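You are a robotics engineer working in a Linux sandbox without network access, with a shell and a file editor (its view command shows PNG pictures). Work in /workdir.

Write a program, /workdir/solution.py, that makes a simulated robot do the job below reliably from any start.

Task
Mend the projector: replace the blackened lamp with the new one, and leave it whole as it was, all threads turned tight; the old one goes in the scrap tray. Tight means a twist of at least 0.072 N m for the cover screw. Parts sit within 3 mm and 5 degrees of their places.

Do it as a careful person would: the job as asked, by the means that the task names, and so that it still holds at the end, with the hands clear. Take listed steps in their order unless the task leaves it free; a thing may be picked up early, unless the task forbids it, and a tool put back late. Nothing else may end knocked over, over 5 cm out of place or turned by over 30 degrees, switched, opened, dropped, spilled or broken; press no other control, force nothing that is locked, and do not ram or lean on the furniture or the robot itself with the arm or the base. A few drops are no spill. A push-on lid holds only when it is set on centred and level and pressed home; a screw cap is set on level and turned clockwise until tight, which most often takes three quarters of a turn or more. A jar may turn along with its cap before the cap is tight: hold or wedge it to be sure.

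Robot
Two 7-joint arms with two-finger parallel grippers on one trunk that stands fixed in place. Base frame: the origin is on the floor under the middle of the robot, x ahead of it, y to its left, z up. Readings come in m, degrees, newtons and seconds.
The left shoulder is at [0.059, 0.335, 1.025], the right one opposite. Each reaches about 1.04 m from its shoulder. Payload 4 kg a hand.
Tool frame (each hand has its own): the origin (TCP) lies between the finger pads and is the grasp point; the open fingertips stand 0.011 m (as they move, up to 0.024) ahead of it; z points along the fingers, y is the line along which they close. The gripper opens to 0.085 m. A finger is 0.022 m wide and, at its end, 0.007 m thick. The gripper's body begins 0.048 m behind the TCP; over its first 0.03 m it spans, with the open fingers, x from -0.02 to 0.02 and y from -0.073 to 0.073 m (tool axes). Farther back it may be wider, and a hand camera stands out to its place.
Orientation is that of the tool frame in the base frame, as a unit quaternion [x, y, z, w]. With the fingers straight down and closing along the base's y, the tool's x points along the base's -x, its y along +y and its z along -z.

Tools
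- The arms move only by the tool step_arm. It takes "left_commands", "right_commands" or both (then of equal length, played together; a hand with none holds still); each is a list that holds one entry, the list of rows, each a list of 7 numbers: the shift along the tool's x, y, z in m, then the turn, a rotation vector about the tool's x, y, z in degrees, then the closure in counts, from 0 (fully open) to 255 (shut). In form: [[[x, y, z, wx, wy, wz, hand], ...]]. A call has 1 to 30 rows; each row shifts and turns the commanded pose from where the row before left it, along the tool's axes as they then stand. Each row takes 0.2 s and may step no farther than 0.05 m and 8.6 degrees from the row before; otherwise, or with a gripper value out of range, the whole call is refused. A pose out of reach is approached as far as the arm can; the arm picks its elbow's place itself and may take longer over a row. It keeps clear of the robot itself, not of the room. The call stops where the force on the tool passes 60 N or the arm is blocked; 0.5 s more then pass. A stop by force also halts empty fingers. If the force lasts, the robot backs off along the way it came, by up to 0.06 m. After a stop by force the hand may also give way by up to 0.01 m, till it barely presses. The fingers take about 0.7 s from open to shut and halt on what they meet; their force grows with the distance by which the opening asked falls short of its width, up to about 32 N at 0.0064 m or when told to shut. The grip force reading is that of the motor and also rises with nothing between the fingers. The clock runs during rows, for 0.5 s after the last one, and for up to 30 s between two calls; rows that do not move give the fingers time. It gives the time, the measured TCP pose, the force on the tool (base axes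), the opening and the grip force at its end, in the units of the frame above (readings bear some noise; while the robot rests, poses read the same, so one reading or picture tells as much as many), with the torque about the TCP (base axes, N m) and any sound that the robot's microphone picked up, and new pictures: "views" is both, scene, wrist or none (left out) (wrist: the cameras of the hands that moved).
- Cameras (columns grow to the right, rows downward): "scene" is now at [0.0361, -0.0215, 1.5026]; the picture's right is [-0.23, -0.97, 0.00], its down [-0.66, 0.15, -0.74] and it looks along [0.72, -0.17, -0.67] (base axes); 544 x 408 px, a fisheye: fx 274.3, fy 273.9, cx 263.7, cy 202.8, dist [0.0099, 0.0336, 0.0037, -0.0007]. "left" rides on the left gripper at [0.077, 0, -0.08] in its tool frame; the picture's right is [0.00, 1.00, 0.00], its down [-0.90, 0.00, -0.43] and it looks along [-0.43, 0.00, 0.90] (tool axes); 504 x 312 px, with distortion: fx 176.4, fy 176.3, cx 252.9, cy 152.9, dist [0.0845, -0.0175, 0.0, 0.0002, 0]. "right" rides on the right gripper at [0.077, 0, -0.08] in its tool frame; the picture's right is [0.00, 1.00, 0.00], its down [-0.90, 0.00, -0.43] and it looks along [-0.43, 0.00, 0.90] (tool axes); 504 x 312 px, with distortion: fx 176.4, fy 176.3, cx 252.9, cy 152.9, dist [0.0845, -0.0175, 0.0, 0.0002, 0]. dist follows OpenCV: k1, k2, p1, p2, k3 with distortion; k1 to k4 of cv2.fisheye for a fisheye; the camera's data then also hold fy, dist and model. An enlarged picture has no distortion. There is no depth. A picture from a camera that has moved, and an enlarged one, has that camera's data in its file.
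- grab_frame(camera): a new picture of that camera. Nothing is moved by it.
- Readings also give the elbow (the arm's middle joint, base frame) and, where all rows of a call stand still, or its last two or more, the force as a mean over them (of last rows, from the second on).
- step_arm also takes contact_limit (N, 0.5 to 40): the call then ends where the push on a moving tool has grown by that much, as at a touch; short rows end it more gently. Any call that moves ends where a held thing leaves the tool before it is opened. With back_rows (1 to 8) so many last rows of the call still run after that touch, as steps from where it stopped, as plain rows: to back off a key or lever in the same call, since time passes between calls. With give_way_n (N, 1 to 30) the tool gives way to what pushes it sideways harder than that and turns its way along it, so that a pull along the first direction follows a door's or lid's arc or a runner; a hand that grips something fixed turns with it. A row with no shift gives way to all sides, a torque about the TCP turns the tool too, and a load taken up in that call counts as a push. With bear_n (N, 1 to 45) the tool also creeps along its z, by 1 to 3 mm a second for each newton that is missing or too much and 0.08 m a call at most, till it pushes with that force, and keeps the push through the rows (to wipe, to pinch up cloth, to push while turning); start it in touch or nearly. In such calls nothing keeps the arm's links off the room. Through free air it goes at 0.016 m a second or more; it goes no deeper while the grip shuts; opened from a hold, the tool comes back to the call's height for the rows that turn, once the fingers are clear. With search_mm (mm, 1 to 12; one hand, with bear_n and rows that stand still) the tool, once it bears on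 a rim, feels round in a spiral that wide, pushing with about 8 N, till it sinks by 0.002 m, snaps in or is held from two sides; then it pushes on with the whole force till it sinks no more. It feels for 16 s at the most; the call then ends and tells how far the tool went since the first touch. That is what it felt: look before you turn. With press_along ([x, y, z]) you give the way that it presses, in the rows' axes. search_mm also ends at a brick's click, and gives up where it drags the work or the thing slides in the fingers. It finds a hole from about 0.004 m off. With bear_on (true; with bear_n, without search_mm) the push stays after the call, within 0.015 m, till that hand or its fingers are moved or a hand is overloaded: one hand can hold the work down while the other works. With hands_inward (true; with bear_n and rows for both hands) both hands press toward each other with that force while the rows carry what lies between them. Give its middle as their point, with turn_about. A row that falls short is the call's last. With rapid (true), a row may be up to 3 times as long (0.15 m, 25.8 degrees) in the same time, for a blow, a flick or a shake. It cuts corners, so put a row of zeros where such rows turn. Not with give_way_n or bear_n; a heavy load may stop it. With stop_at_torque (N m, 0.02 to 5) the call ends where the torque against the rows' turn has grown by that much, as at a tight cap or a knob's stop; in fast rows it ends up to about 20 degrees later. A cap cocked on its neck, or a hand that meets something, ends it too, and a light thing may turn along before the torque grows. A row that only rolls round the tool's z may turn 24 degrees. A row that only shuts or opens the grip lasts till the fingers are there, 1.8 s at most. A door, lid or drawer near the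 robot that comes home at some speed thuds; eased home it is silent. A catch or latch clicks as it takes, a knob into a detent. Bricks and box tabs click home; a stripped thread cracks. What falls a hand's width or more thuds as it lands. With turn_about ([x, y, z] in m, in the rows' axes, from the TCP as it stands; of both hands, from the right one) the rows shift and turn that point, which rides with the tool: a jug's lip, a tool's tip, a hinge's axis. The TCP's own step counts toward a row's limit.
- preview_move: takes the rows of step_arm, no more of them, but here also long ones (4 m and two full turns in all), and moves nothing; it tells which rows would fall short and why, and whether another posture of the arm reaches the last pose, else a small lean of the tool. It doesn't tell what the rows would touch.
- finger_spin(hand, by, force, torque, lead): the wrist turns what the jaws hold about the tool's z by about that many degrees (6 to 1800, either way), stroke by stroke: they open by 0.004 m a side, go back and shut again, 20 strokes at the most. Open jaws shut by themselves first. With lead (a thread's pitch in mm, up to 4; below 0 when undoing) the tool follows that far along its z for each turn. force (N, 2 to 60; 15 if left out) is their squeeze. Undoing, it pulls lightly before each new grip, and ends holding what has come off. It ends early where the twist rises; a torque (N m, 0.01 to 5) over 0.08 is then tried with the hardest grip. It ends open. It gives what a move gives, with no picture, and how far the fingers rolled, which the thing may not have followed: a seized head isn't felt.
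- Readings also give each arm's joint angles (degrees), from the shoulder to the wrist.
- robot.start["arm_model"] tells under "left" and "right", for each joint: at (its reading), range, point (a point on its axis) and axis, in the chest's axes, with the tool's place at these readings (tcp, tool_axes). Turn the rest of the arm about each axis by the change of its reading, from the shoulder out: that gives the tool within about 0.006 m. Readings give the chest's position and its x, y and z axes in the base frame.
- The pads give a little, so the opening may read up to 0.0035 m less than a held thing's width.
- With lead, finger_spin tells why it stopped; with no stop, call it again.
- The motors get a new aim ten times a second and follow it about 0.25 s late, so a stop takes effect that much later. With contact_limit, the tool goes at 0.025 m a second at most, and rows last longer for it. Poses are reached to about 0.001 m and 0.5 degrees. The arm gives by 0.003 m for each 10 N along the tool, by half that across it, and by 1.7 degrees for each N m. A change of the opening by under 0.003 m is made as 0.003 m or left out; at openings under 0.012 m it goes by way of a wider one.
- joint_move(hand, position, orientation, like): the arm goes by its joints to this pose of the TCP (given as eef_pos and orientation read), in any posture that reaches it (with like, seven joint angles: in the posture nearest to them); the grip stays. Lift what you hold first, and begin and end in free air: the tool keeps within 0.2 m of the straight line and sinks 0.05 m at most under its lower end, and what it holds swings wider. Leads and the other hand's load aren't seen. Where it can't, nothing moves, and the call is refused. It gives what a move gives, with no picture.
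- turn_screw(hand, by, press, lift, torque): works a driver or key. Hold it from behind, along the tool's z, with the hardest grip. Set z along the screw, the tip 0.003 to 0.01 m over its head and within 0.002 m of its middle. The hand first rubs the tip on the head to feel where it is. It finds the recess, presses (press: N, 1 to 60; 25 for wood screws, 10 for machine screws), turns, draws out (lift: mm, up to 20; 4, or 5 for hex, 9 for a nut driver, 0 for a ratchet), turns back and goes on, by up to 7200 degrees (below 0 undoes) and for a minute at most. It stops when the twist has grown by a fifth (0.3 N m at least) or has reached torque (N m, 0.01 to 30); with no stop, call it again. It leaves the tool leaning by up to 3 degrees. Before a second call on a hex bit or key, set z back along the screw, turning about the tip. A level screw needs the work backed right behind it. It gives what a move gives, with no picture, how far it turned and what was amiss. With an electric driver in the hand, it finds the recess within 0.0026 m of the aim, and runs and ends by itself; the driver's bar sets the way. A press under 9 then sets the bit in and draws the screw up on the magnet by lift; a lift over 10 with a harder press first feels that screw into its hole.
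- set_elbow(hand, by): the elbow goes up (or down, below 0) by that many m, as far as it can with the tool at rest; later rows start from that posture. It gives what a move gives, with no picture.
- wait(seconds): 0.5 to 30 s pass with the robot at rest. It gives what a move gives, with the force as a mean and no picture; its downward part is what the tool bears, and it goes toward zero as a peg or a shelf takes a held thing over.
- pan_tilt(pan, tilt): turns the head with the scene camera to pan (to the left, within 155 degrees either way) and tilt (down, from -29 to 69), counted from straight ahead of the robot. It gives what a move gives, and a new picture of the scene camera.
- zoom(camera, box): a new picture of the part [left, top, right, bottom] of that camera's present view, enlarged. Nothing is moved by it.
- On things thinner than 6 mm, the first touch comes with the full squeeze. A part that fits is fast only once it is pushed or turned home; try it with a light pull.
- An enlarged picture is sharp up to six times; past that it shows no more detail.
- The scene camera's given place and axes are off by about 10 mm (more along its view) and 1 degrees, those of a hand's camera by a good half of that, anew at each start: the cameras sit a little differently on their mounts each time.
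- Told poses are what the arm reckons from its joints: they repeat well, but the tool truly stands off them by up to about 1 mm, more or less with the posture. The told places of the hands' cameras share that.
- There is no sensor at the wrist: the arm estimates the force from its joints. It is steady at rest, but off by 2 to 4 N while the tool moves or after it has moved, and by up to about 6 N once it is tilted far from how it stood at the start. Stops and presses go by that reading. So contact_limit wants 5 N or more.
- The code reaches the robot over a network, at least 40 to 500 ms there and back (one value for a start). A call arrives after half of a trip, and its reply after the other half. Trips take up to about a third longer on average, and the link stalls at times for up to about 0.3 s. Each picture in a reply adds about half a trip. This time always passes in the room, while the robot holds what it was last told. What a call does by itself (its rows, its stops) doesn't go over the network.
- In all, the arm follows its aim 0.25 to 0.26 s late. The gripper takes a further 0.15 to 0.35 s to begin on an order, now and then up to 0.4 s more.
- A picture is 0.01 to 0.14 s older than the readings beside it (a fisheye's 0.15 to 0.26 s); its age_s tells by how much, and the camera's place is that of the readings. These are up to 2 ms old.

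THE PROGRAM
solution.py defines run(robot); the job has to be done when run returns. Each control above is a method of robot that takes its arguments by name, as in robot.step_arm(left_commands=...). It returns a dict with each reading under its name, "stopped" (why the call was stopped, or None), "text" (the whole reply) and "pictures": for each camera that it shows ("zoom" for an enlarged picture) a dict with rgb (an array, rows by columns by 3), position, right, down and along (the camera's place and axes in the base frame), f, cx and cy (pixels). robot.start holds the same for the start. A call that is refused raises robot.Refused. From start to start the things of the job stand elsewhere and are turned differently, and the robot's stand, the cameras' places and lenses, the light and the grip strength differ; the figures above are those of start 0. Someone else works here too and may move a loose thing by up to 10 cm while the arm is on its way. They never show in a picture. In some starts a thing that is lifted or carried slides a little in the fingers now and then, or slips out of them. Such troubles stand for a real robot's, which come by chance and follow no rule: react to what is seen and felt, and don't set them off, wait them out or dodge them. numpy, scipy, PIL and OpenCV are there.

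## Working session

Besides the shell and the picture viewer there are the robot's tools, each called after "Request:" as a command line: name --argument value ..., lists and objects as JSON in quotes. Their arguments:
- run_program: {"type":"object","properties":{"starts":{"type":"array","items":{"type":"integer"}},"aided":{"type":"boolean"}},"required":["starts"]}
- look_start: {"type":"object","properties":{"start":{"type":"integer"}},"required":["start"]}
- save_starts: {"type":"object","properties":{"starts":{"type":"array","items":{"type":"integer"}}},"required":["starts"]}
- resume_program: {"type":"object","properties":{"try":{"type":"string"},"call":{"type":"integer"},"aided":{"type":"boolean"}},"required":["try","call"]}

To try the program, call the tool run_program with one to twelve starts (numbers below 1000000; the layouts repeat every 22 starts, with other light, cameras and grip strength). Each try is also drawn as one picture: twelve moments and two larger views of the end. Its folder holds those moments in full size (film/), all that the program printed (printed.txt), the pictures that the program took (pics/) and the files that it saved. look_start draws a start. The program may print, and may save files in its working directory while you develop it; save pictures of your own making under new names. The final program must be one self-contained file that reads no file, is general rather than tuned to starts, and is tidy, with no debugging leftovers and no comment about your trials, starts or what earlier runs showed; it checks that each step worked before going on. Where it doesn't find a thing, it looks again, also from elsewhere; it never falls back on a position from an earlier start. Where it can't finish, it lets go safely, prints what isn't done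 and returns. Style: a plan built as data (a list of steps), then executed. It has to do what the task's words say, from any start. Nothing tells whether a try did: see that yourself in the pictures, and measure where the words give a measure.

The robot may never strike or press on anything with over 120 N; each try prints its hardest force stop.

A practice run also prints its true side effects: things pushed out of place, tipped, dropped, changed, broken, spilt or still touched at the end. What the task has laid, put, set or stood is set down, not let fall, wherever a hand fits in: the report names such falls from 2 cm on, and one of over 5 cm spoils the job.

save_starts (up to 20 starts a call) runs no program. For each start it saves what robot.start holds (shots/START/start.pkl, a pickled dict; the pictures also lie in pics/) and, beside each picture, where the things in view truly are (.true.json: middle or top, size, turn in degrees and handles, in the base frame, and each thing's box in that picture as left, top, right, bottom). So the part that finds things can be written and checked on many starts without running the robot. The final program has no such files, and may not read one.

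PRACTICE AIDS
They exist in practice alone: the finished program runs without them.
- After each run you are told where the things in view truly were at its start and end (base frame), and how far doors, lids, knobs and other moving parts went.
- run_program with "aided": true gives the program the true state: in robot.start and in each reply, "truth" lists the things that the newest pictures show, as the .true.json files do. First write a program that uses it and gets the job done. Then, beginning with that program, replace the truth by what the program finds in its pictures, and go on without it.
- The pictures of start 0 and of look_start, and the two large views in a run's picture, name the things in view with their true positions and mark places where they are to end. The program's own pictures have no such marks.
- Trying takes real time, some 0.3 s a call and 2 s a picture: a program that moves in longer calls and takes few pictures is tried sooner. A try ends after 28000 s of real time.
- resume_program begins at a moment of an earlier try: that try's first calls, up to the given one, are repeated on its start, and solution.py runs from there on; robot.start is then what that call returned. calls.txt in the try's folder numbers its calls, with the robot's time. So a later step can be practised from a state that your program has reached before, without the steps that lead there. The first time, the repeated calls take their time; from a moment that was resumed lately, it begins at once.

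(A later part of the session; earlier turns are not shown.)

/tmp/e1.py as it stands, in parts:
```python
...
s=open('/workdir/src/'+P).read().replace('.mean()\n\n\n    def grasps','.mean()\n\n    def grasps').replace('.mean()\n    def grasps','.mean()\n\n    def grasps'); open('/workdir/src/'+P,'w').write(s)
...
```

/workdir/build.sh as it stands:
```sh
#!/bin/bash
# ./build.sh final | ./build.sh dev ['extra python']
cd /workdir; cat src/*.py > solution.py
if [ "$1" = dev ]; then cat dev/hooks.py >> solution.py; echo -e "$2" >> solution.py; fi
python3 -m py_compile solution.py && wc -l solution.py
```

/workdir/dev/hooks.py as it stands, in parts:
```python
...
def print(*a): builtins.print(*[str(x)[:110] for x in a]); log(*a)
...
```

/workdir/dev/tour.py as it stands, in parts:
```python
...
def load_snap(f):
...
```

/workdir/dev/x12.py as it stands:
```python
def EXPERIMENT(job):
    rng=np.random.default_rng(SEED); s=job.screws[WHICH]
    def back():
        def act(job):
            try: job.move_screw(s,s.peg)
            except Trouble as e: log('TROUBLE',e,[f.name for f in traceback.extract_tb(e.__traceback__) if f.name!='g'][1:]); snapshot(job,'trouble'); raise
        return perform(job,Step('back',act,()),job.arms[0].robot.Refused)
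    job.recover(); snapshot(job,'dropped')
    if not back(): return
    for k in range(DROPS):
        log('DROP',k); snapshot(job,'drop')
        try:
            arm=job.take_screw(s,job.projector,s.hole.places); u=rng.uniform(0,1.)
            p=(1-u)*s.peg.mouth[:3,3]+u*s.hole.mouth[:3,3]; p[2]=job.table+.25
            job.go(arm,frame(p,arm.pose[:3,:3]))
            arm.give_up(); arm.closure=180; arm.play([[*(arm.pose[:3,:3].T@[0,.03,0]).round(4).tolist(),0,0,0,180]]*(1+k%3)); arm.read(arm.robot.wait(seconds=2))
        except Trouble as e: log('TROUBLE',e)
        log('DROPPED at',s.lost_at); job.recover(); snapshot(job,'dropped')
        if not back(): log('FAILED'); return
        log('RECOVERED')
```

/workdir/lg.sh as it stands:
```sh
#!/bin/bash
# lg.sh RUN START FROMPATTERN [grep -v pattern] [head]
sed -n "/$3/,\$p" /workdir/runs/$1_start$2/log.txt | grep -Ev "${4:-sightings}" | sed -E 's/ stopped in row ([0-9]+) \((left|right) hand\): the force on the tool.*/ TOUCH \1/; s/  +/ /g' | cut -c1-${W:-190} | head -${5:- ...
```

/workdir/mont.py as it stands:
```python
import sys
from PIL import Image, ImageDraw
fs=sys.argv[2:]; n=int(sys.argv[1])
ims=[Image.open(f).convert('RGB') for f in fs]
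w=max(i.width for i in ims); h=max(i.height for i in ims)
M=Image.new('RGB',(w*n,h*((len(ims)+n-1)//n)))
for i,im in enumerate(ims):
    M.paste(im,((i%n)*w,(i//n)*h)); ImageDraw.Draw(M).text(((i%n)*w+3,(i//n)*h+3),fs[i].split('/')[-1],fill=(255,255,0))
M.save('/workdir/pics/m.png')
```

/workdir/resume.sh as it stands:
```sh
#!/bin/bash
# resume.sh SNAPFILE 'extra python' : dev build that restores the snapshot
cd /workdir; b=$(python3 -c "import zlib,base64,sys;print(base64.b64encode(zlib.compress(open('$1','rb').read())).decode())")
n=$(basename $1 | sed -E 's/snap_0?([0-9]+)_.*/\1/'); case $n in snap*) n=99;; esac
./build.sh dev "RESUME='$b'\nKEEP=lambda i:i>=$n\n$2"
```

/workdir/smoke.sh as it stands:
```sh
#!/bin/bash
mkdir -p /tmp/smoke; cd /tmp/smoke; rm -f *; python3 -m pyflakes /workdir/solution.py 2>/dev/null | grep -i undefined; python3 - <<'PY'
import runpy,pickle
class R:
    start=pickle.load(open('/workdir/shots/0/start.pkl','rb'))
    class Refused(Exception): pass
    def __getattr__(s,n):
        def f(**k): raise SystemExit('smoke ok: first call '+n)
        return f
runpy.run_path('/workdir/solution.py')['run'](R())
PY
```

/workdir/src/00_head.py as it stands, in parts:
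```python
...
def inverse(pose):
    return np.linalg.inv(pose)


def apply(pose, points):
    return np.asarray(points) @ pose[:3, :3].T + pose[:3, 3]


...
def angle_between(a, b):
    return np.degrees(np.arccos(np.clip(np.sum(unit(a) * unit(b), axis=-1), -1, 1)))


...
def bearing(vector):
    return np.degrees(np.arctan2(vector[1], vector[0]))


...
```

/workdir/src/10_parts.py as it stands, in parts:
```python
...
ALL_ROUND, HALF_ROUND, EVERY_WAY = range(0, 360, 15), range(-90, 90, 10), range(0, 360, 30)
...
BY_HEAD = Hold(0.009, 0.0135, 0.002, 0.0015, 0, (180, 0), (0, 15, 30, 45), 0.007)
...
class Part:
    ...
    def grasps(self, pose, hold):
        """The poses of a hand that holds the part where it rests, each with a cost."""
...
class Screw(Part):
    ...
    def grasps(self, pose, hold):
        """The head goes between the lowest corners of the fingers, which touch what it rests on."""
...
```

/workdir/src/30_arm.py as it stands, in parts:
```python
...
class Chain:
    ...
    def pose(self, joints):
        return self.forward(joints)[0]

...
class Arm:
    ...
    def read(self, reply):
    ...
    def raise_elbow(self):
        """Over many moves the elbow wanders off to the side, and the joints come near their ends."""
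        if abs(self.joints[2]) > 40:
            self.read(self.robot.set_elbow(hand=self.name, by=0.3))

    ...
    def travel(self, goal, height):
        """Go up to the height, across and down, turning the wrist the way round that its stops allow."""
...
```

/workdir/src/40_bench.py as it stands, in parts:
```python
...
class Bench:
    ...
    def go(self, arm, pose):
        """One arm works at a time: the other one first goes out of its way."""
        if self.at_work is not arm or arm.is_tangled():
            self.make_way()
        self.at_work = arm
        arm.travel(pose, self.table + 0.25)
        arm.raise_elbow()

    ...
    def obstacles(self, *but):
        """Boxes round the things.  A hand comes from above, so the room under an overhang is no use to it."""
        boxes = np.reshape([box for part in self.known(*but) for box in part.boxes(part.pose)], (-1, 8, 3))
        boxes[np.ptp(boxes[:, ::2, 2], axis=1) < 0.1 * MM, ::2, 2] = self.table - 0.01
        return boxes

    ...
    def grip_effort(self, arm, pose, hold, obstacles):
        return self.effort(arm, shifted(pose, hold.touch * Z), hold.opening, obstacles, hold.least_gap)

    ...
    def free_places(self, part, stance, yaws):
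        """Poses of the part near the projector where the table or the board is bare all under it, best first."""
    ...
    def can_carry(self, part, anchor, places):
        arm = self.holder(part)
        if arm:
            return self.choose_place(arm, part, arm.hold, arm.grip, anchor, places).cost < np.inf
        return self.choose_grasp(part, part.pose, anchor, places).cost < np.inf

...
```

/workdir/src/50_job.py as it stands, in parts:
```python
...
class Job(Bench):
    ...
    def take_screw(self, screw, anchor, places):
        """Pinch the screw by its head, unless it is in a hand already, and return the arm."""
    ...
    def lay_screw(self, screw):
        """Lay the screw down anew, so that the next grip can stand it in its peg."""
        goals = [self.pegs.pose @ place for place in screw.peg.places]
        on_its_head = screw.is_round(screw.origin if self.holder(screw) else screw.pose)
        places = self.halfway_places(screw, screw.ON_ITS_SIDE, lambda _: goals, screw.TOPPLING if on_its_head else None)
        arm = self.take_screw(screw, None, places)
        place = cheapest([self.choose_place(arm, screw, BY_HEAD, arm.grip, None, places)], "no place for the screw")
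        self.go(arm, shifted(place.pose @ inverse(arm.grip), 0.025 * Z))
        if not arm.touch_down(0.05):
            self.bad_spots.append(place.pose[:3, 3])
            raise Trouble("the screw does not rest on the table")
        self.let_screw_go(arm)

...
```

```bash
cd /workdir; ./resume.sh runs/053_start19/snap_trouble_c335.pkl 'SEED=1;WHICH=1;DROPS=6;ATTEMPTS=3'; cat dev/x12.py >> solution.py; python3 -m py_compile solution.py
```

```text
2235 solution.py
```

Request:
resume_program --try "053_start19" --call 335 --aided true

```text
start 19: the program ran to its end; ended at 1308 s after 303 calls; force stops 0; side effects: none; picture: runs/062_start19/film.png
truly, at the start (base frame, m): projector middle [0.599, 0.03, 0.81], turned -111.0 degrees; lamp middle [0.824, -0.186, 0.768], turned 0.0 degrees; lamp cover middle [0.577, -0.026, 0.843], turned -111.0 degrees; scrap tray top [0.712, 0.265, 0.744], turned -92.0 degrees
truly, at the end (base frame, m): projector middle [0.598, 0.03, 0.81], turned -112.0 degrees; lamp middle [0.824, -0.186, 0.768], turned 0.0 degrees; lamp cover middle [0.576, -0.025, 0.843], turned -112.0 degrees; cover screw middle [0.752, -0.306, 0.759], turned -17.0 degrees; cover screw middle [0.567, 0.133, 0.745], turned 100.0 degrees; scrap tray top [0.712, 0.265, 0.744], turned -92.0 degrees; projector board middle [0.668, -0.255, 0.75], turned -90.0 degrees; scrap tray middle [0.712, 0.265, 0.752], turned -92.0 degrees; stubby screwdriver middle [0.672, -0.194, 0.764], turned -91.0 degrees
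The projector is mended.
Could not back: no hand can take the screw to its place.
```

```bash
cd /workdir; W=190 ./lg.sh 062 19 'DROP 0' 'sightings|specks|score 0\.[0-4]|plan pair|pair of pegs v' 120
```

```text
 797 c385 DROP 0
 806 c390 head v013 score 0.95 off [ 0.7 -0.9 0. ] true [([0.5, 0.4, 1.0], 162.0, 0)]
 815 c394 right 26 {'contact_limit': 6} [0.7523, -0.3504, 0.7855] F [-0.4, -0.6, 2.4] T 0.15 w 0.014 g 0.2 j [-16, 63, -14, 55, -8, 56, 75] TOUCH 14
 819 c396 pinched w 0.0087 g 38.8 right [ 0.7526 -0.3504 0.7976] tilt 20 posture [ 0.655 61.367 59.031 81.026]
 825 c399 right 1 {} [0.6618, -0.1344, 0.9891] F [2.0, 0.4, 0.7] T 0.03 w 0.0255 g 0.1 j [3, 38, -14, 67, -7, 62, 50] heard: thud
 828 c400 DROPPED at [ 0.6614 -0.1645 0.9598]
 853 c422 examine right cover screw v023 score 0.53 [ 0.5763 -0.0877 0.8062] d 0.24 tilt 68 axis -94 true [([-190.6, 22.9, 61.5], 86.0, 67)]
 894 c446 examine right cover screw v032 score 0.71 [ 0.7673 -0.1078 0.744 ] d 0.16 tilt 68 axis 49 true [([-0.7, -0.1, -0.7], 86.0, 67)]
 894 c447 examine right cover screw v033 score 0.70 [ 0.7674 -0.1079 0.744 ] d 0.16 tilt 68 axis 49 true [([-0.7, -0.1, -0.7], 86.0, 67)]
 903 c451 spots v034 192 [(0.57, 0.44), (0.61, 0.46), (0.57, 0.48), (0.64, 0.48), (0.68, 0.49), (0.61, 0.5), (0.72, 0.49), (0.57, 0.4), (0.62, -0.31), (0.6, -0.44), (0.56, -0.44), (0.59, -0.
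 903 c451 plan cover screw cost 0.8 right [ 0.7704 -0.1045 0.7659] tilt 15 posture [ 0.681 67.745 55.581 39.05 ]
 940 c454 examine right cover screw v035 score 0.69 [ 0.7676 -0.1079 0.744 ] d 0.15 tilt 68 axis 53 true [([-0.4, -0.2, -0.7], 86.0, 67)]
 952 c461 right 26 {'contact_limit': 6} [0.7695, -0.1048, 0.7661] F [0.3, -0.4, 1.4] T 0.13 w 0.014 g 0.1 j [12, 68, -3, 45, -8, 56, 44] TOUCH 13
 956 c463 pinched w 0.0087 g 38.9 right [ 0.7765 -0.0958 0.7776] tilt 15 posture [ 0.693 69.03 60.014 43.522]
 968 c467 right 30 {'contact_limit': 6} [0.6274, -0.3055, 0.7741] F [-0.1, 0.5, 3.1] T 0.0 w 0.0087 g 38.9 j [-11, 49, -9, 88, -11, 37, 74] TOUCH 21
 968 c467 screw at [] tilt 68.2
 991 c483 examine right cover screw v040 score 0.75 [ 0.6252 -0.3089 0.752 ] d 0.15 tilt 68 axis 62 true [([-0.6, -0.3, -0.7], 94.0, 67)]
 991 c484 examine right cover screw v041 score 0.73 [ 0.6251 -0.3088 0.752 ] d 0.15 tilt 68 axis 64 true [([-0.7, -0.3, -0.7], 94.0, 67)]
 1050 c519 plan cover screw cost 2.6 right [ 0.6294 -0.2999 0.7718] tilt 0 posture [ 0.574 51.955 49.796 60.674]
 1059 c523 examine right cover screw v056 score 0.59 [ 0.625 -0.3085 0.752 ] d 0.14 tilt 68 axis 55 true [([-0.9, 0.2, -0.7], 94.0, 67)]
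 1068 c527 right 26 {'contact_limit': 6} [0.6303, -0.3004, 0.772] F [-0.1, 0.5, 0.5] T 0.13 w 0.014 g 0.1 j [3, 52, 0, 78, 0, 50, 52] TOUCH 14
 1073 c529 pinched w 0.0092 g 38.5 right [ 0.6376 -0.2917 0.7837] tilt 0 posture [ 0.585 51.969 52.758 50.493]
 1084 c533 ELBOW [41.5, 85.8, 51.7, 44.6, 14.3, 73.1, -107.6] [31.4, 80.3, 16.2, 43.7, 50.1, 81.2, -120.9] None
 1084 c535 mouth v058 score 0.71 off [ 0.6 -0.8 0. ] true []
 1095 c541 right 19 {'contact_limit': 6} [0.7479, -0.3343, 0.7789] F [-0.9, -0.6, 1.4] T 0.18 w 0.0092 g 38.5 j [29, 83, 16, 44, 52, 78, -123] TOUCH 12
 1095 c541 screw at [[0.7, -0.1, 2.7]] tilt 0.1
 1102 c547 head v060 score 0.83 off [ 0.3 -0.6 0. ] true [([0.7, 0.1, 1.0], -57.0, 0)]
 1102 c547 RECOVERED
 1102 c547 DROP 1
 1115 c551 ELBOW [-28.4, 65.1, -43.0, 57.3, 23.2, 59.1, 58.3] [-18.7, 59.3, -15.6, 58.1, -6.3, 57.1, 74.2] None
 1115 c553 head v062 score 0.95 off [ 0.3 -0. 0. ] true [([0.5, 0.4, 1.0], -57.0, 0)]
 1128 c560 right 26 {'contact_limit': 6} [0.7521, -0.3493, 0.7853] F [0.5, -0.6, 3.3] T 0.14 w 0.014 g 0.6 j [-16, 63, -16, 56, -6, 54, 73] TOUCH 15
 1136 c562 pinched w 0.0087 g 14.1 right [ 0.7524 -0.3491 0.7974] tilt 20 posture [ 0.65 60.656 57.177 80.373]
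 1146 c566 DROPPED at [ 0.5831 -0.0057 0.9612]
 1149 c568 plan projector cost 0.9 right [ 0.5505 -0.0395 0.9472] tilt 10 posture [ 0.574 34.258 59.041 34.583]
 1152 c571 examine right projector v063 score 0.98 [ 0.5755 -0.0251 0.807 ] d 0.23 err [-0.7 0.3 -0.2] yaw -111.5/-112.0 tilt 0.0/0
 1235 c629 examine left cover screw v089 score 0.88 [0.5675 0.1329 0.7433] d 0.16 tilt 180 axis 0 true [([0.5, -0.1, 0.0], 100.0, 180)]
 1235 c630 examine left cover screw v090 score 0.90 [0.5674 0.133 0.7433] d 0.16 tilt 180 axis 0 true [([0.4, 0.0, 0.0], 100.0, 180)]
 1243 c634 spots v091 192 [(0.57, 0.44), (0.61, 0.46), (0.65, 0.48), (0.57, 0.48), (0.69, 0.49), (0.61, 0.5), (0.73, 0.49), (0.57, 0.4), (0.62, -0.31), (0.59, -0.44), (0.55, -0.44), (0.59, -
 1243 c634 TROUBLE no hand can take the screw to its place ['move_screw', 'lay_screw', 'take_screw', 'ap', 'approach', 'p', 'plan', 'cheapest']
 1275 c636 spots v092 192 [(0.57, 0.44), (0.61, 0.46), (0.65, 0.48), (0.57, 0.48), (0.69, 0.49), (0.61, 0.5), (0.73, 0.49), (0.57, 0.4), (0.62, -0.31), (0.54, -0.44), (0.59, -0.34), (0.61, -
 1275 c636 TROUBLE no hand can take the screw to its place ['move_screw', 'lay_screw', 'take_screw', 'ap', 'approach', 'p', 'plan', 'cheapest']
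 1307 c638 spots v093 192 [(0.57, 0.44), (0.61, 0.46), (0.65, 0.48), (0.57, 0.48), (0.69, 0.49), (0.61, 0.5), (0.73, 0.49), (0.57, 0.4), (0.62, -0.31), (0.54, -0.44), (0.59, -0.34), (0.59, -
 1307 c638 TROUBLE no hand can take the screw to its place ['move_screw', 'lay_screw', 'take_screw', 'ap', 'approach', 'p', 'plan', 'cheapest']
 1307 c638 Could not back: no hand can take the screw to its place.
 1307 c638 FAILED
 1307 c638 END real 653
```

```bash
cd /workdir; cat > dev/c14.py <<'EOF'
exec(open('/workdir/dev/tour.py').read())
f=sorted(glob.glob('/workdir/runs/062_start19/snap_trouble*'))[0]; job=load_snap(f); s=job.screws[1]; print(f,s.pose[:3,3],apply(inverse(job.projector.pose),s.pose[:3,3]))
ob=job.obstacles(s)
for arm in job.arms:
    r={}
    for c,h in s.grasps(s.pose,BY_HEAD):
        e=job.grip_effort(arm,h,BY_HEAD,ob)
        if e<np.inf: r.setdefault(round(angle_between(h[:3,2],-Z)),[]).append((round(bearing(h[:3,1])+90),round(e,1)))
    print(arm.name,r)
EOF
python3 dev/c14.py; cd runs/062_start19; python3 ../../mont.py 3 v090_coverscrew.jpg v091_spots.jpg film.png
```

```text
/workdir/runs/062_start19/snap_trouble_c634.pkl [0.5674 0.133  0.7433] [-0.1442 -0.0654 -0.0637]
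left {}
right {}
```

```bash
cd /workdir; cat > /tmp/e.py <<'EOF'
import sys; sys.path.insert(0,'/workdir/dev'); from ed import *
sub(B,'''        arm.travel(pose, self.table + 0.25)
        arm.raise_elbow()''','''        arm.travel(pose, self.table + (0.2 if arm.held in self.screws else 0.25))
        arm.raise_elbow()''')
sub(J,'''        arm = self.take_screw(screw, None, places)
''','''        if not self.can_carry(screw, None, places):
            places = self.free_places(screw, screw.ON_ITS_HEAD if on_its_head else screw.ON_ITS_SIDE, EVERY_WAY)
        arm = self.take_screw(screw, None, places)
''')
EOF
python3 /tmp/e.py; cp -r src src_old_062; ./build.sh dev && ./smoke.sh
```

```text
2235 solution.py
smoke ok: first call step_arm
```

Request:
run_program --starts '[0,1,2,3,4,5,6,7,8,9,10,11]' --aided true

```text
start 0: the program ran to its end; ended at 1769 s after 939 calls; force stops 0; side effects: none; picture: runs/063_start0/film.png
truly, at the start (base frame, m): projector middle [0.638, 0.055, 0.81], turned -82.0 degrees; lamp middle [0.787, -0.163, 0.776], turned 168.0 degrees; lamp cover middle [0.646, -0.004, 0.843], turned -82.0 degrees; cover screw middle [0.666, -0.038, 0.882], turned -82.0 degrees; cover screw middle [0.626, 0.03, 0.882], turned -82.0 degrees; scrap tray top [0.707, 0.282, 0.744], turned -72.0 degrees; scrap tray middle [0.707, 0.282, 0.752], turned -72.0 degrees; stubby screwdriver middle [0.673, -0.19, 0.764], turned -84.0 degrees; projector board middle [0.675, -0.25, 0.75], turned -84.0 degrees
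truly, at the end (base frame, m): projector middle [0.638, 0.055, 0.81], turned -82.0 degrees; lamp middle [0.646, -0.004, 0.835], turned -108.0 degrees; lamp cover middle [0.646, -0.004, 0.843], turned -82.0 degrees; cover screw middle [0.666, -0.038, 0.882], turned 109.0 degrees; cover screw middle [0.626, 0.03, 0.882], turned 83.0 degrees; blackened lamp middle [0.707, 0.282, 0.772], turned 63.0 degrees; scrap tray top [0.707, 0.282, 0.744], turned -72.0 degrees; projector board middle [0.674, -0.252, 0.75], turned -84.0 degrees; scrap tray middle [0.707, 0.282, 0.752], turned -72.0 degrees; stubby screwdriver middle [0.675, -0.19, 0.764], turned -84.0 degrees
The projector is mended.

start 1: the program ran to its end; ended at 248 s after 164 calls; force stops 0; side effects: none; picture: runs/063_start1/film.png
truly, at the start (base frame, m): projector middle [0.535, 0.442, 0.81], turned -62.0 degrees; lamp middle [0.819, 0.433, 0.776], turned -78.0 degrees; lamp cover middle [0.562, 0.389, 0.843], turned -62.0 degrees; cover screw middle [0.532, 0.414, 0.882], turned -62.0 degrees; scrap tray top [0.437, 0.664, 0.744], turned -56.0 degrees; scrap tray middle [0.437, 0.664, 0.752], turned -56.0 degrees; stubby screwdriver middle [0.755, 0.325, 0.764], turned -50.0 degrees
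truly, at the end (base frame, m): projector middle [0.535, 0.442, 0.81], turned -62.0 degrees; lamp middle [0.819, 0.432, 0.776], turned -78.0 degrees; lamp cover middle [0.562, 0.389, 0.843], turned -62.0 degrees; cover screw middle [0.592, 0.364, 0.882], turned -62.0 degrees; cover screw middle [0.532, 0.414, 0.882], turned -62.0 degrees; scrap tray top [0.437, 0.664, 0.744], turned -56.0 degrees; scrap tray middle [0.437, 0.664, 0.752], turned -56.0 degrees; projector board middle [0.79, 0.275, 0.75], turned -50.0 degrees
Could not break the cover screws loose: no hand can take the screwdriver to its place.
Could not put away what is held: no hand can take the screwdriver to its place.
Not done: break the cover screws loose; undo the first screw; stand the first screw in its peg; undo the secon

start 2: the program ran to its end; ended at 2059 s after 1128 calls; force stops 0; side effects: none; picture: runs/063_start2/film.png
truly, at the start (base frame, m): projector middle [0.596, 0.149, 0.81], turned -76.0 degrees; lamp middle [0.843, -0.049, 0.752], turned -90.0 degrees; lamp cover middle [0.611, 0.091, 0.843], turned -76.0 degrees; cover screw middle [0.587, 0.123, 0.882], turned -76.0 degrees; scrap tray top [0.671, 0.38, 0.744], turned -122.0 degrees; scrap tray middle [0.671, 0.38, 0.752], turned -122.0 degrees
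truly, at the end (base frame, m): projector middle [0.596, 0.149, 0.81], turned -76.0 degrees; lamp cover middle [0.61, 0.091, 0.843], turned -75.0 degrees; cover screw middle [0.633, 0.06, 0.882], turned 78.0 degrees; cover screw middle [0.587, 0.122, 0.882], turned 169.0 degrees; blackened lamp middle [0.671, 0.379, 0.772], turned -108.0 degrees; scrap tray top [0.671, 0.38, 0.744], turned -122.0 degrees; scrap tray middle [0.671, 0.38, 0.752], turned -122.0 degrees; projector board middle [0.655, -0.17, 0.75], turned -90.0 degrees
The projector is mended.

start 3: the program ran to its end; ended at 2089 s after 1209 calls; force stops 0; side effects: none; picture: runs/063_start3/film.png
truly, at the start (base frame, m): projector middle [0.655, 0.04, 0.81], turned -117.0 degrees; lamp middle [0.842, -0.182, 0.776], turned -92.0 degrees; lamp cover middle [0.628, -0.013, 0.843], turned -117.0 degrees; scrap tray top [0.715, 0.288, 0.744], turned -92.0 degrees
truly, at the end (base frame, m): projector middle [0.654, 0.04, 0.81], turned -118.0 degrees; lamp cover middle [0.626, -0.012, 0.843], turned -118.0 degrees; cover screw middle [0.623, -0.052, 0.882], turned 41.0 degrees; cover screw middle [0.63, 0.026, 0.882], turned 26.0 degrees; blackened lamp middle [0.715, 0.287, 0.772], turned -94.0 degrees; scrap tray top [0.715, 0.288, 0.744], turned -92.0 degrees; scrap tray middle [0.715, 0.288, 0.752], turned -92.0 degrees; projector board middle [0.722, -0.263, 0.75], turned -92.0 degrees
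Could not tighten the cover screws: no hand can take the screwdriver to its place.
Could not put away what is held: no hand can take the screwdriver to its place.
Not done: tighten the cover screws.

start 4: the program ran to its end; ended at 2028 s after 1152 calls; force stops 0; side effects: none; picture: runs/063_start4/film.png
truly, at the start (base frame, m): projector middle [0.641, 0.046, 0.81], turned -86.0 degrees; lamp middle [0.822, -0.138, 0.776], turned -8.0 degrees; lamp cover middle [0.645, -0.013, 0.843], turned -86.0 degrees; scrap tray top [0.769, 0.275, 0.744], turned -98.0 degrees; stubby screwdriver middle [0.723, -0.2, 0.764], turned -84.0 degrees
truly, at the end (base frame, m): projector middle [0.641, 0.046, 0.81], turned -86.0 degrees; lamp cover middle [0.645, -0.014, 0.843], turned -86.0 degrees; cover screw middle [0.628, 0.021, 0.882], turned 16.0 degrees; blackened lamp middle [0.77, 0.275, 0.772], turned -53.0 degrees; scrap tray top [0.769, 0.275, 0.744], turned -98.0 degrees; projector board middle [0.725, -0.26, 0.75], turned -84.0 degrees; scrap tray middle [0.769, 0.275, 0.752], turned -98.0 degrees; stubby screwdriver middle [0.726, -0.187, 0.765], turned -81.0 degrees
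The projector is mended.

start 5: the program ran to its end; ended at 1394 s after 825 calls; force stops 0; side effects: none; picture: runs/063_start5/film.png
truly, at the start (base frame, m): projector middle [0.65, 0.033, 0.81], turned -100.0 degrees; lamp middle [0.803, -0.198, 0.776], turned 113.0 degrees; lamp cover middle [0.639, -0.025, 0.843], turned -100.0 degrees; scrap tray top [0.757, 0.266, 0.744], turned -86.0 degrees; stubby screwdriver middle [0.705, -0.19, 0.764], turned -91.0 degrees; projector board middle [0.699, -0.25, 0.75], turned -91.0 degrees
truly, at the end (base frame, m): projector middle [0.65, 0.033, 0.81], turned -100.0 degrees; lamp middle [0.64, -0.025, 0.835], turned -166.0 degrees; lamp cover middle [0.639, -0.025, 0.843], turned -100.0 degrees; cover screw middle [0.784, -0.342, 0.759], turned -3.0 degrees; blackened lamp middle [0.759, 0.267, 0.772], turned -57.0 degrees; scrap tray top [0.757, 0.266, 0.744], turned -86.0 degrees; projector board middle [0.7, -0.247, 0.75], turned -91.0 degrees; scrap tray middle [0.757, 0.266, 0.752], turned -86.0 degrees; stubby screwdriver middle [0.708, -0.186, 0.764], turned -90.0 degrees
Could not put the second screw back and run it in: the fingertips do not come down beside the screw.
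Not done: put the second screw back and run it in; tighten the cover screws.

start 6: the program ran to its end; ended at 1700 s after 999 calls; force stops 0; side effects: none; picture: runs/063_start6/film.png
truly, at the start (base frame, m): projector middle [0.696, 0.137, 0.81], turned -116.0 degrees; lamp middle [0.73, -0.056, 0.776], turned 50.0 degrees; lamp cover middle [0.67, 0.084, 0.843], turned -116.0 degrees; scrap tray top [0.724, 0.367, 0.744], turned -107.0 degrees; stubby screwdriver middle [0.682, -0.105, 0.764], turned -87.0 degrees; projector board middle [0.68, -0.166, 0.75], turned -87.0 degrees
truly, at the end (base frame, m): projector middle [0.696, 0.137, 0.81], turned -116.0 degrees; lamp middle [0.67, 0.084, 0.835], turned -82.0 degrees; lamp cover middle [0.67, 0.084, 0.843], turned -115.0 degrees; cover screw middle [0.768, -0.257, 0.759], turned 101.0 degrees; blackened lamp middle [0.723, 0.367, 0.772], turned -117.0 degrees; scrap tray top [0.724, 0.367, 0.744], turned -107.0 degrees; scrap tray middle [0.724, 0.367, 0.752], turned -107.0 degrees; projector board middle [0.679, -0.165, 0.75], turned -87.0 degrees
Could not put the second screw back and run it in: the fingertips do not come down beside the screw.
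Not done: put the second screw back and run it in; tighten the cover screws.

start 7: the program ran to its end; ended at 1276 s after 625 calls; force stops 0; side effects: none; picture: runs/063_start7/film.png
truly, at the start (base frame, m): projector middle [0.618, 0.043, 0.81], turned -69.0 degrees; lamp middle [0.799, -0.164, 0.776], turned 41.0 degrees; lamp cover middle [0.64, -0.013, 0.843], turned -69.0 degrees; scrap tray top [0.684, 0.3, 0.744], turned -85.0 degrees; stubby screwdriver middle [0.684, -0.193, 0.764], turned -86.0 degrees
truly, at the end (base frame, m): projector middle [0.618, 0.043, 0.81], turned -69.0 degrees; lamp middle [0.64, -0.013, 0.835], turned 138.0 degrees; lamp cover middle [0.639, -0.013, 0.843], turned -68.0 degrees; cover screw middle [0.772, -0.3, 0.759], turned 39.0 degrees; cover screw middle [0.775, -0.346, 0.759], turned 36.0 degrees; blackened lamp middle [0.683, 0.3, 0.772], turned 53.0 degrees; scrap tray top [0.684, 0.3, 0.744], turned -85.0 degrees; scrap tray middle [0.684, 0.3, 0.752], turned -85.0 degrees; projector board middle [0.685, -0.256, 0.75], turned -87.0 degrees; stubby screwdriver middle [0.687, -0.195, 0.764], turned -88.0 degrees
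Could not put the first screw back and run it in: the fingers did not get the screw.
Not done: put the first screw back and run it in; put the second screw back and run it in; tighten the cover s

start 8: the program ran to its end; ended at 3795 s after 2205 calls; force stops 0; side effects: pj driver on the floor; picture: runs/063_start8/film.png
truly, at the start (base frame, m): projector middle [0.574, 0.062, 0.81], turned -78.0 degrees; lamp middle [0.712, -0.168, 0.776], turned 93.0 degrees; lamp cover middle [0.586, 0.004, 0.843], turned -78.0 degrees; scrap tray top [0.669, 0.295, 0.744], turned -106.0 degrees; stubby screwdriver middle [0.649, -0.183, 0.764], turned -84.0 degrees; projector board middle [0.65, -0.243, 0.75], turned -84.0 degrees
truly, at the end (base frame, m): projector middle [0.573, 0.062, 0.81], turned -78.0 degrees; lamp middle [0.586, 0.004, 0.835], turned 122.0 degrees; lamp cover middle [0.585, 0.003, 0.843], turned -78.0 degrees; blackened lamp middle [0.669, 0.295, 0.772], turned -107.0 degrees; scrap tray top [0.669, 0.295, 0.744], turned -106.0 degrees; scrap tray middle [0.669, 0.295, 0.752], turned -106.0 degrees; projector board middle [0.651, -0.244, 0.75], turned -84.0 degrees
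Could not tighten the cover screws: found no screwdriver.
Could not put away what is held: found no screwdriver.
Not done: tighten the cover screws.

start 9: the program ran to its end; ended at 1654 s after 922 calls; force stops 0; side effects: none; picture: runs/063_start9/film.png
truly, at the start (base frame, m): projector middle [0.6, 0.134, 0.81], turned -107.0 degrees; lamp middle [0.808, -0.055, 0.768], turned 116.0 degrees; lamp cover middle [0.583, 0.077, 0.843], turned -107.0 degrees; cover screw middle [0.587, 0.038, 0.882], turned -107.0 degrees; cover screw middle [0.579, 0.116, 0.882], turned -107.0 degrees; scrap tray top [0.689, 0.415, 0.744], turned -80.0 degrees; stubby screwdriver middle [0.67, -0.095, 0.764], turned -90.0 degrees; projector board middle [0.665, -0.155, 0.75], turned -90.0 degrees; scrap tray middle [0.689, 0.415, 0.752], turned -80.0 degrees
truly, at the end (base frame, m): projector middle [0.603, 0.131, 0.81], turned -109.0 degrees; lamp middle [0.584, 0.075, 0.835], turned -167.0 degrees; lamp cover middle [0.583, 0.076, 0.843], turned -109.0 degrees; cover screw middle [0.586, 0.036, 0.882], turned 172.0 degrees; cover screw middle [0.581, 0.114, 0.882], turned -179.0 degrees; blackened lamp middle [0.689, 0.416, 0.772], turned 101.0 degrees; scrap tray top [0.689, 0.415, 0.744], turned -80.0 degrees; scrap tray middle [0.689, 0.415, 0.752], turned -80.0 degrees; projector board middle [0.666, -0.156, 0.75], turned -90.0 degrees
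The projector is mended.

start 10: the program ran to its end; ended at 763 s after 483 calls; force stops 0; side effects: pj driver on the floor; picture: runs/063_start10/film.png
truly, at the start (base frame, m): projector middle [0.523, 0.428, 0.81], turned -45.0 degrees; lamp middle [0.841, 0.478, 0.752], turned 145.0 degrees; lamp cover middle [0.565, 0.386, 0.843], turned -45.0 degrees; cover screw middle [0.601, 0.371, 0.882], turned -45.0 degrees; cover screw middle [0.529, 0.401, 0.882], turned -45.0 degrees; scrap tray top [0.48, 0.657, 0.744], turned -41.0 degrees; scrap tray middle [0.48, 0.657, 0.752], turned -41.0 degrees
truly, at the end (base frame, m): projector middle [0.523, 0.428, 0.81], turned -45.0 degrees; lamp middle [0.491, 0.884, 0.768], turned 153.0 degrees; lamp cover middle [0.565, 0.386, 0.843], turned -45.0 degrees; cover screw middle [0.601, 0.371, 0.882], turned -45.0 degrees; cover screw middle [0.529, 0.401, 0.882], turned -45.0 degrees; scrap tray top [0.48, 0.657, 0.744], turned -41.0 degrees; scrap tray middle [0.48, 0.657, 0.752], turned -41.0 degrees
Could not break the cover screws loose: no hand can take the screwdriver to its place.
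Could not put away what is held: no hand can take the screwdriver to its place.
Not done: break the cover screws loose; undo the first screw; stand the first screw in its peg; undo the secon

start 11: the program ran to its end; ended at 1714 s after 1056 calls; force stops 0; side effects: none; picture: runs/063_start11/film.png
truly, at the start (base frame, m): projector middle [0.678, 0.087, 0.81], turned -100.0 degrees; lamp middle [0.764, -0.151, 0.776], turned 42.0 degrees; lamp cover middle [0.668, 0.029, 0.843], turned -100.0 degrees; cover screw middle [0.677, -0.009, 0.882], turned -100.0 degrees; cover screw middle [0.659, 0.067, 0.882], turned -100.0 degrees; scrap tray top [0.688, 0.319, 0.744], turned -112.0 degrees; scrap tray middle [0.688, 0.319, 0.752], turned -112.0 degrees
truly, at the end (base frame, m): projector middle [0.678, 0.087, 0.81], turned -100.0 degrees; lamp middle [0.668, 0.029, 0.835], turned 109.0 degrees; lamp cover middle [0.668, 0.028, 0.843], turned -99.0 degrees; cover screw middle [0.677, -0.01, 0.882], turned -163.0 degrees; cover screw middle [0.657, 0.066, 0.885], turned 66.0 degrees; blackened lamp middle [0.688, 0.318, 0.772], turned -143.0 degrees; scrap tray top [0.688, 0.319, 0.744], turned -112.0 degrees; scrap tray middle [0.688, 0.319, 0.752], turned -112.0 degrees; projector board middle [0.671, -0.204, 0.75], turned -92.0 degrees; stubby screwdriver middle [0.679, -0.143, 0.764], turned -93.0 degrees
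Could not put the second screw back and run it in: no hand can take the screw to its place.
Not done: put the second screw back and run it in; tighten the cover screws.
```

```bash
cd /workdir; for s in 0 1 2 3 4 5 6 7 8 9 10 11; do echo "== $s"; grep -E "TROUBLE|END" runs/063_start$s/log.txt | cut -c1-200; done
```

```text
== 0
 1053 c567 TROUBLE the fingertips do not come down beside the screw ['run_screw_in', 'move_screw', 'take_screw']
 1323 c707 TROUBLE the fingertips do not come down beside the screw ['run_screw_in', 'move_screw', 'take_screw']
 1769 c935 END real 2223
== 1
  168 c105 TROUBLE the screwdriver slipped out of the fingers ['drive_screws', 'take_driver', 'take', 'feel_to', 'play', 'read']
  220 c143 TROUBLE the screwdriver slipped out of the fingers ['drive_screws', 'drive', 'turn_joints', 'joint_move', 'read']
  234 c153 TROUBLE no hand can take the screwdriver to its place ['drive_screws', 'put_driver_back', 'carry', 'take', 'seize', 'ap', 'approach', 'p', 'plan', 'cheapest']
  236 c155 TROUBLE no hand can take the screwdriver to its place ['drive_screws', 'put_driver_back', 'carry', 'take', 'seize', 'ap', 'approach', 'p', 'plan', 'cheapest']
  248 c163 END real 418
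== 2
 2059 c1117 END real 2538
== 3
  151 c103 TROUBLE the screwdriver slipped out of the fingers ['drive_screws', 'drive', 'turn_joints', 'joint_move', 'read']
 1135 c641 TROUBLE the heat shield slipped out of the fingers ['fit_part', 'carry', 'take', 'move', 'play', 'read']
 2029 c1169 TROUBLE the screwdriver slipped out of the fingers ['drive_screws', 'drive', 'turn_joints', 'joint_move', 'read']
 2069 c1190 TROUBLE no hand can take the screwdriver to its place ['drive_screws', 'put_driver_back', 'carry', 'take', 'seize', 'ap', 'approach', 'p', 'plan', 'cheapest']
 2072 c1192 TROUBLE no hand can take the screwdriver to its place ['drive_screws', 'put_driver_back', 'carry', 'take', 'seize', 'ap', 'approach', 'p', 'plan', 'cheapest']
 2076 c1194 TROUBLE no hand can take the screwdriver to its place ['drive_screws', 'put_driver_back', 'carry', 'take', 'seize', 'ap', 'approach', 'p', 'plan', 'cheapest']
 2088 c1202 END real 2530
== 4
 1273 c689 TROUBLE the cover screw slipped out of the fingers ['run_screw_in', 'move_screw', 'insert_screw', 'ap', 'approach', 'go', 'travel', 'move', 'play', 'read']
 1811 c1026 TROUBLE the screwdriver slipped out of the fingers ['drive_screws', 'take_driver', 'take', 'move', 'play', 'read']
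 2028 c1148 END real 2447
== 5
 1315 c771 TROUBLE the fingertips do not come down beside the screw ['run_screw_in', 'move_screw', 'take_screw']
 1338 c786 TROUBLE the fingertips do not come down beside the screw ['run_screw_in', 'move_screw', 'take_screw']
 1360 c801 TROUBLE the fingertips do not come down beside the screw ['run_screw_in', 'move_screw', 'take_screw']
 1384 c816 TROUBLE the fingertips do not come down beside the screw ['run_screw_in', 'move_screw', 'take_screw']
 1394 c821 END real 1727
== 6
 1052 c606 TROUBLE the fingertips do not come down beside the screw ['run_screw_in', 'move_screw', 'take_screw']
 1423 c827 TROUBLE the screw is not in its hole ['run_screw_in', 'move_screw', 'check_socket']
 1641 c962 TROUBLE the fingertips do not come down beside the screw ['run_screw_in', 'move_screw', 'take_screw']
 1664 c977 TROUBLE the fingertips do not come down beside the screw ['run_screw_in', 'move_screw', 'take_screw']
 1688 c992 TROUBLE the fingertips do not come down beside the screw ['run_screw_in', 'move_screw', 'take_screw']
 1700 c997 END real 2035
== 7
 1180 c571 TROUBLE the fingertips do not come down beside the screw ['run_screw_in', 'move_screw', 'take_screw']
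 1207 c587 TROUBLE the fingers did not get the screw ['run_screw_in', 'move_screw', 'take_screw']
 1235 c602 TROUBLE the fingertips do not come down beside the screw ['run_screw_in', 'move_screw', 'take_screw']
 1263 c618 TROUBLE the fingers did not get the screw ['run_screw_in', 'move_screw', 'take_screw']
 1276 c623 END real 1492
== 8
  735 c396 TROUBLE the cover slipped out of the fingers ['set_aside', 'carry', 'put', 'go', 'travel', 'move', 'play', 'read']
 1874 c1018 TROUBLE the screwdriver slipped out of the fingers ['drive_screws', 'put_driver_back', 'carry', 'put', 'go', 'travel', 'move', 'play', 'read']
 2223 c1204 TROUBLE the screwdriver slipped out of the fingers ['drive_screws', 'put_driver_back', 'carry', 'put', 'go', 'travel', 'move', 'play', 'read']
 2487 c1369 TROUBLE found no screwdriver ['drive_screws', 'put_driver_back', 'find', 'search']
 2735 c1532 TROUBLE found no screwdriver ['drive_screws', 'put_driver_back', 'find', 'search']
 3795 c2193 END real 3998
== 9
 1654 c914 END real 2056
== 10
  337 c194 TROUBLE the screwdriver slipped out of the fingers ['drive_screws', 'drive', 'turn_joints', 'joint_move', 'read']
  563 c351 TROUBLE found no screwdriver ['drive_screws', 'put_driver_back', 'find', 'search']
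  747 c472 TROUBLE no hand can take the screwdriver to its place ['drive_screws', 'put_driver_back', 'carry', 'take', 'seize', 'ap', 'approach', 'p', 'plan', 'cheapest']
  750 c474 TROUBLE no hand can take the screwdriver to its place ['drive_screws', 'put_driver_back', 'carry', 'take', 'seize', 'ap', 'approach', 'p', 'plan', 'cheapest']
  763 c482 END real 923
== 11
 1273 c726 TROUBLE the screw is not in its hole ['run_screw_in', 'move_screw', 'check_socket']
 1613 c998 TROUBLE the fingertips do not come down beside the screw ['run_screw_in', 'move_screw', 'take_screw']
 1675 c1047 TROUBLE no hand can take the screw to its place ['run_screw_in', 'move_screw', 'take_screw', 'ap', 'approach', 'p', 'plan', 'cheapest']
 1714 c1054 TROUBLE no hand can take the screw to its place ['run_screw_in', 'move_screw', 'lay_screw', 'take_screw', 'ap', 'approach', 'p', 'plan', 'cheapest']
 1714 c1054 END real 2037
```

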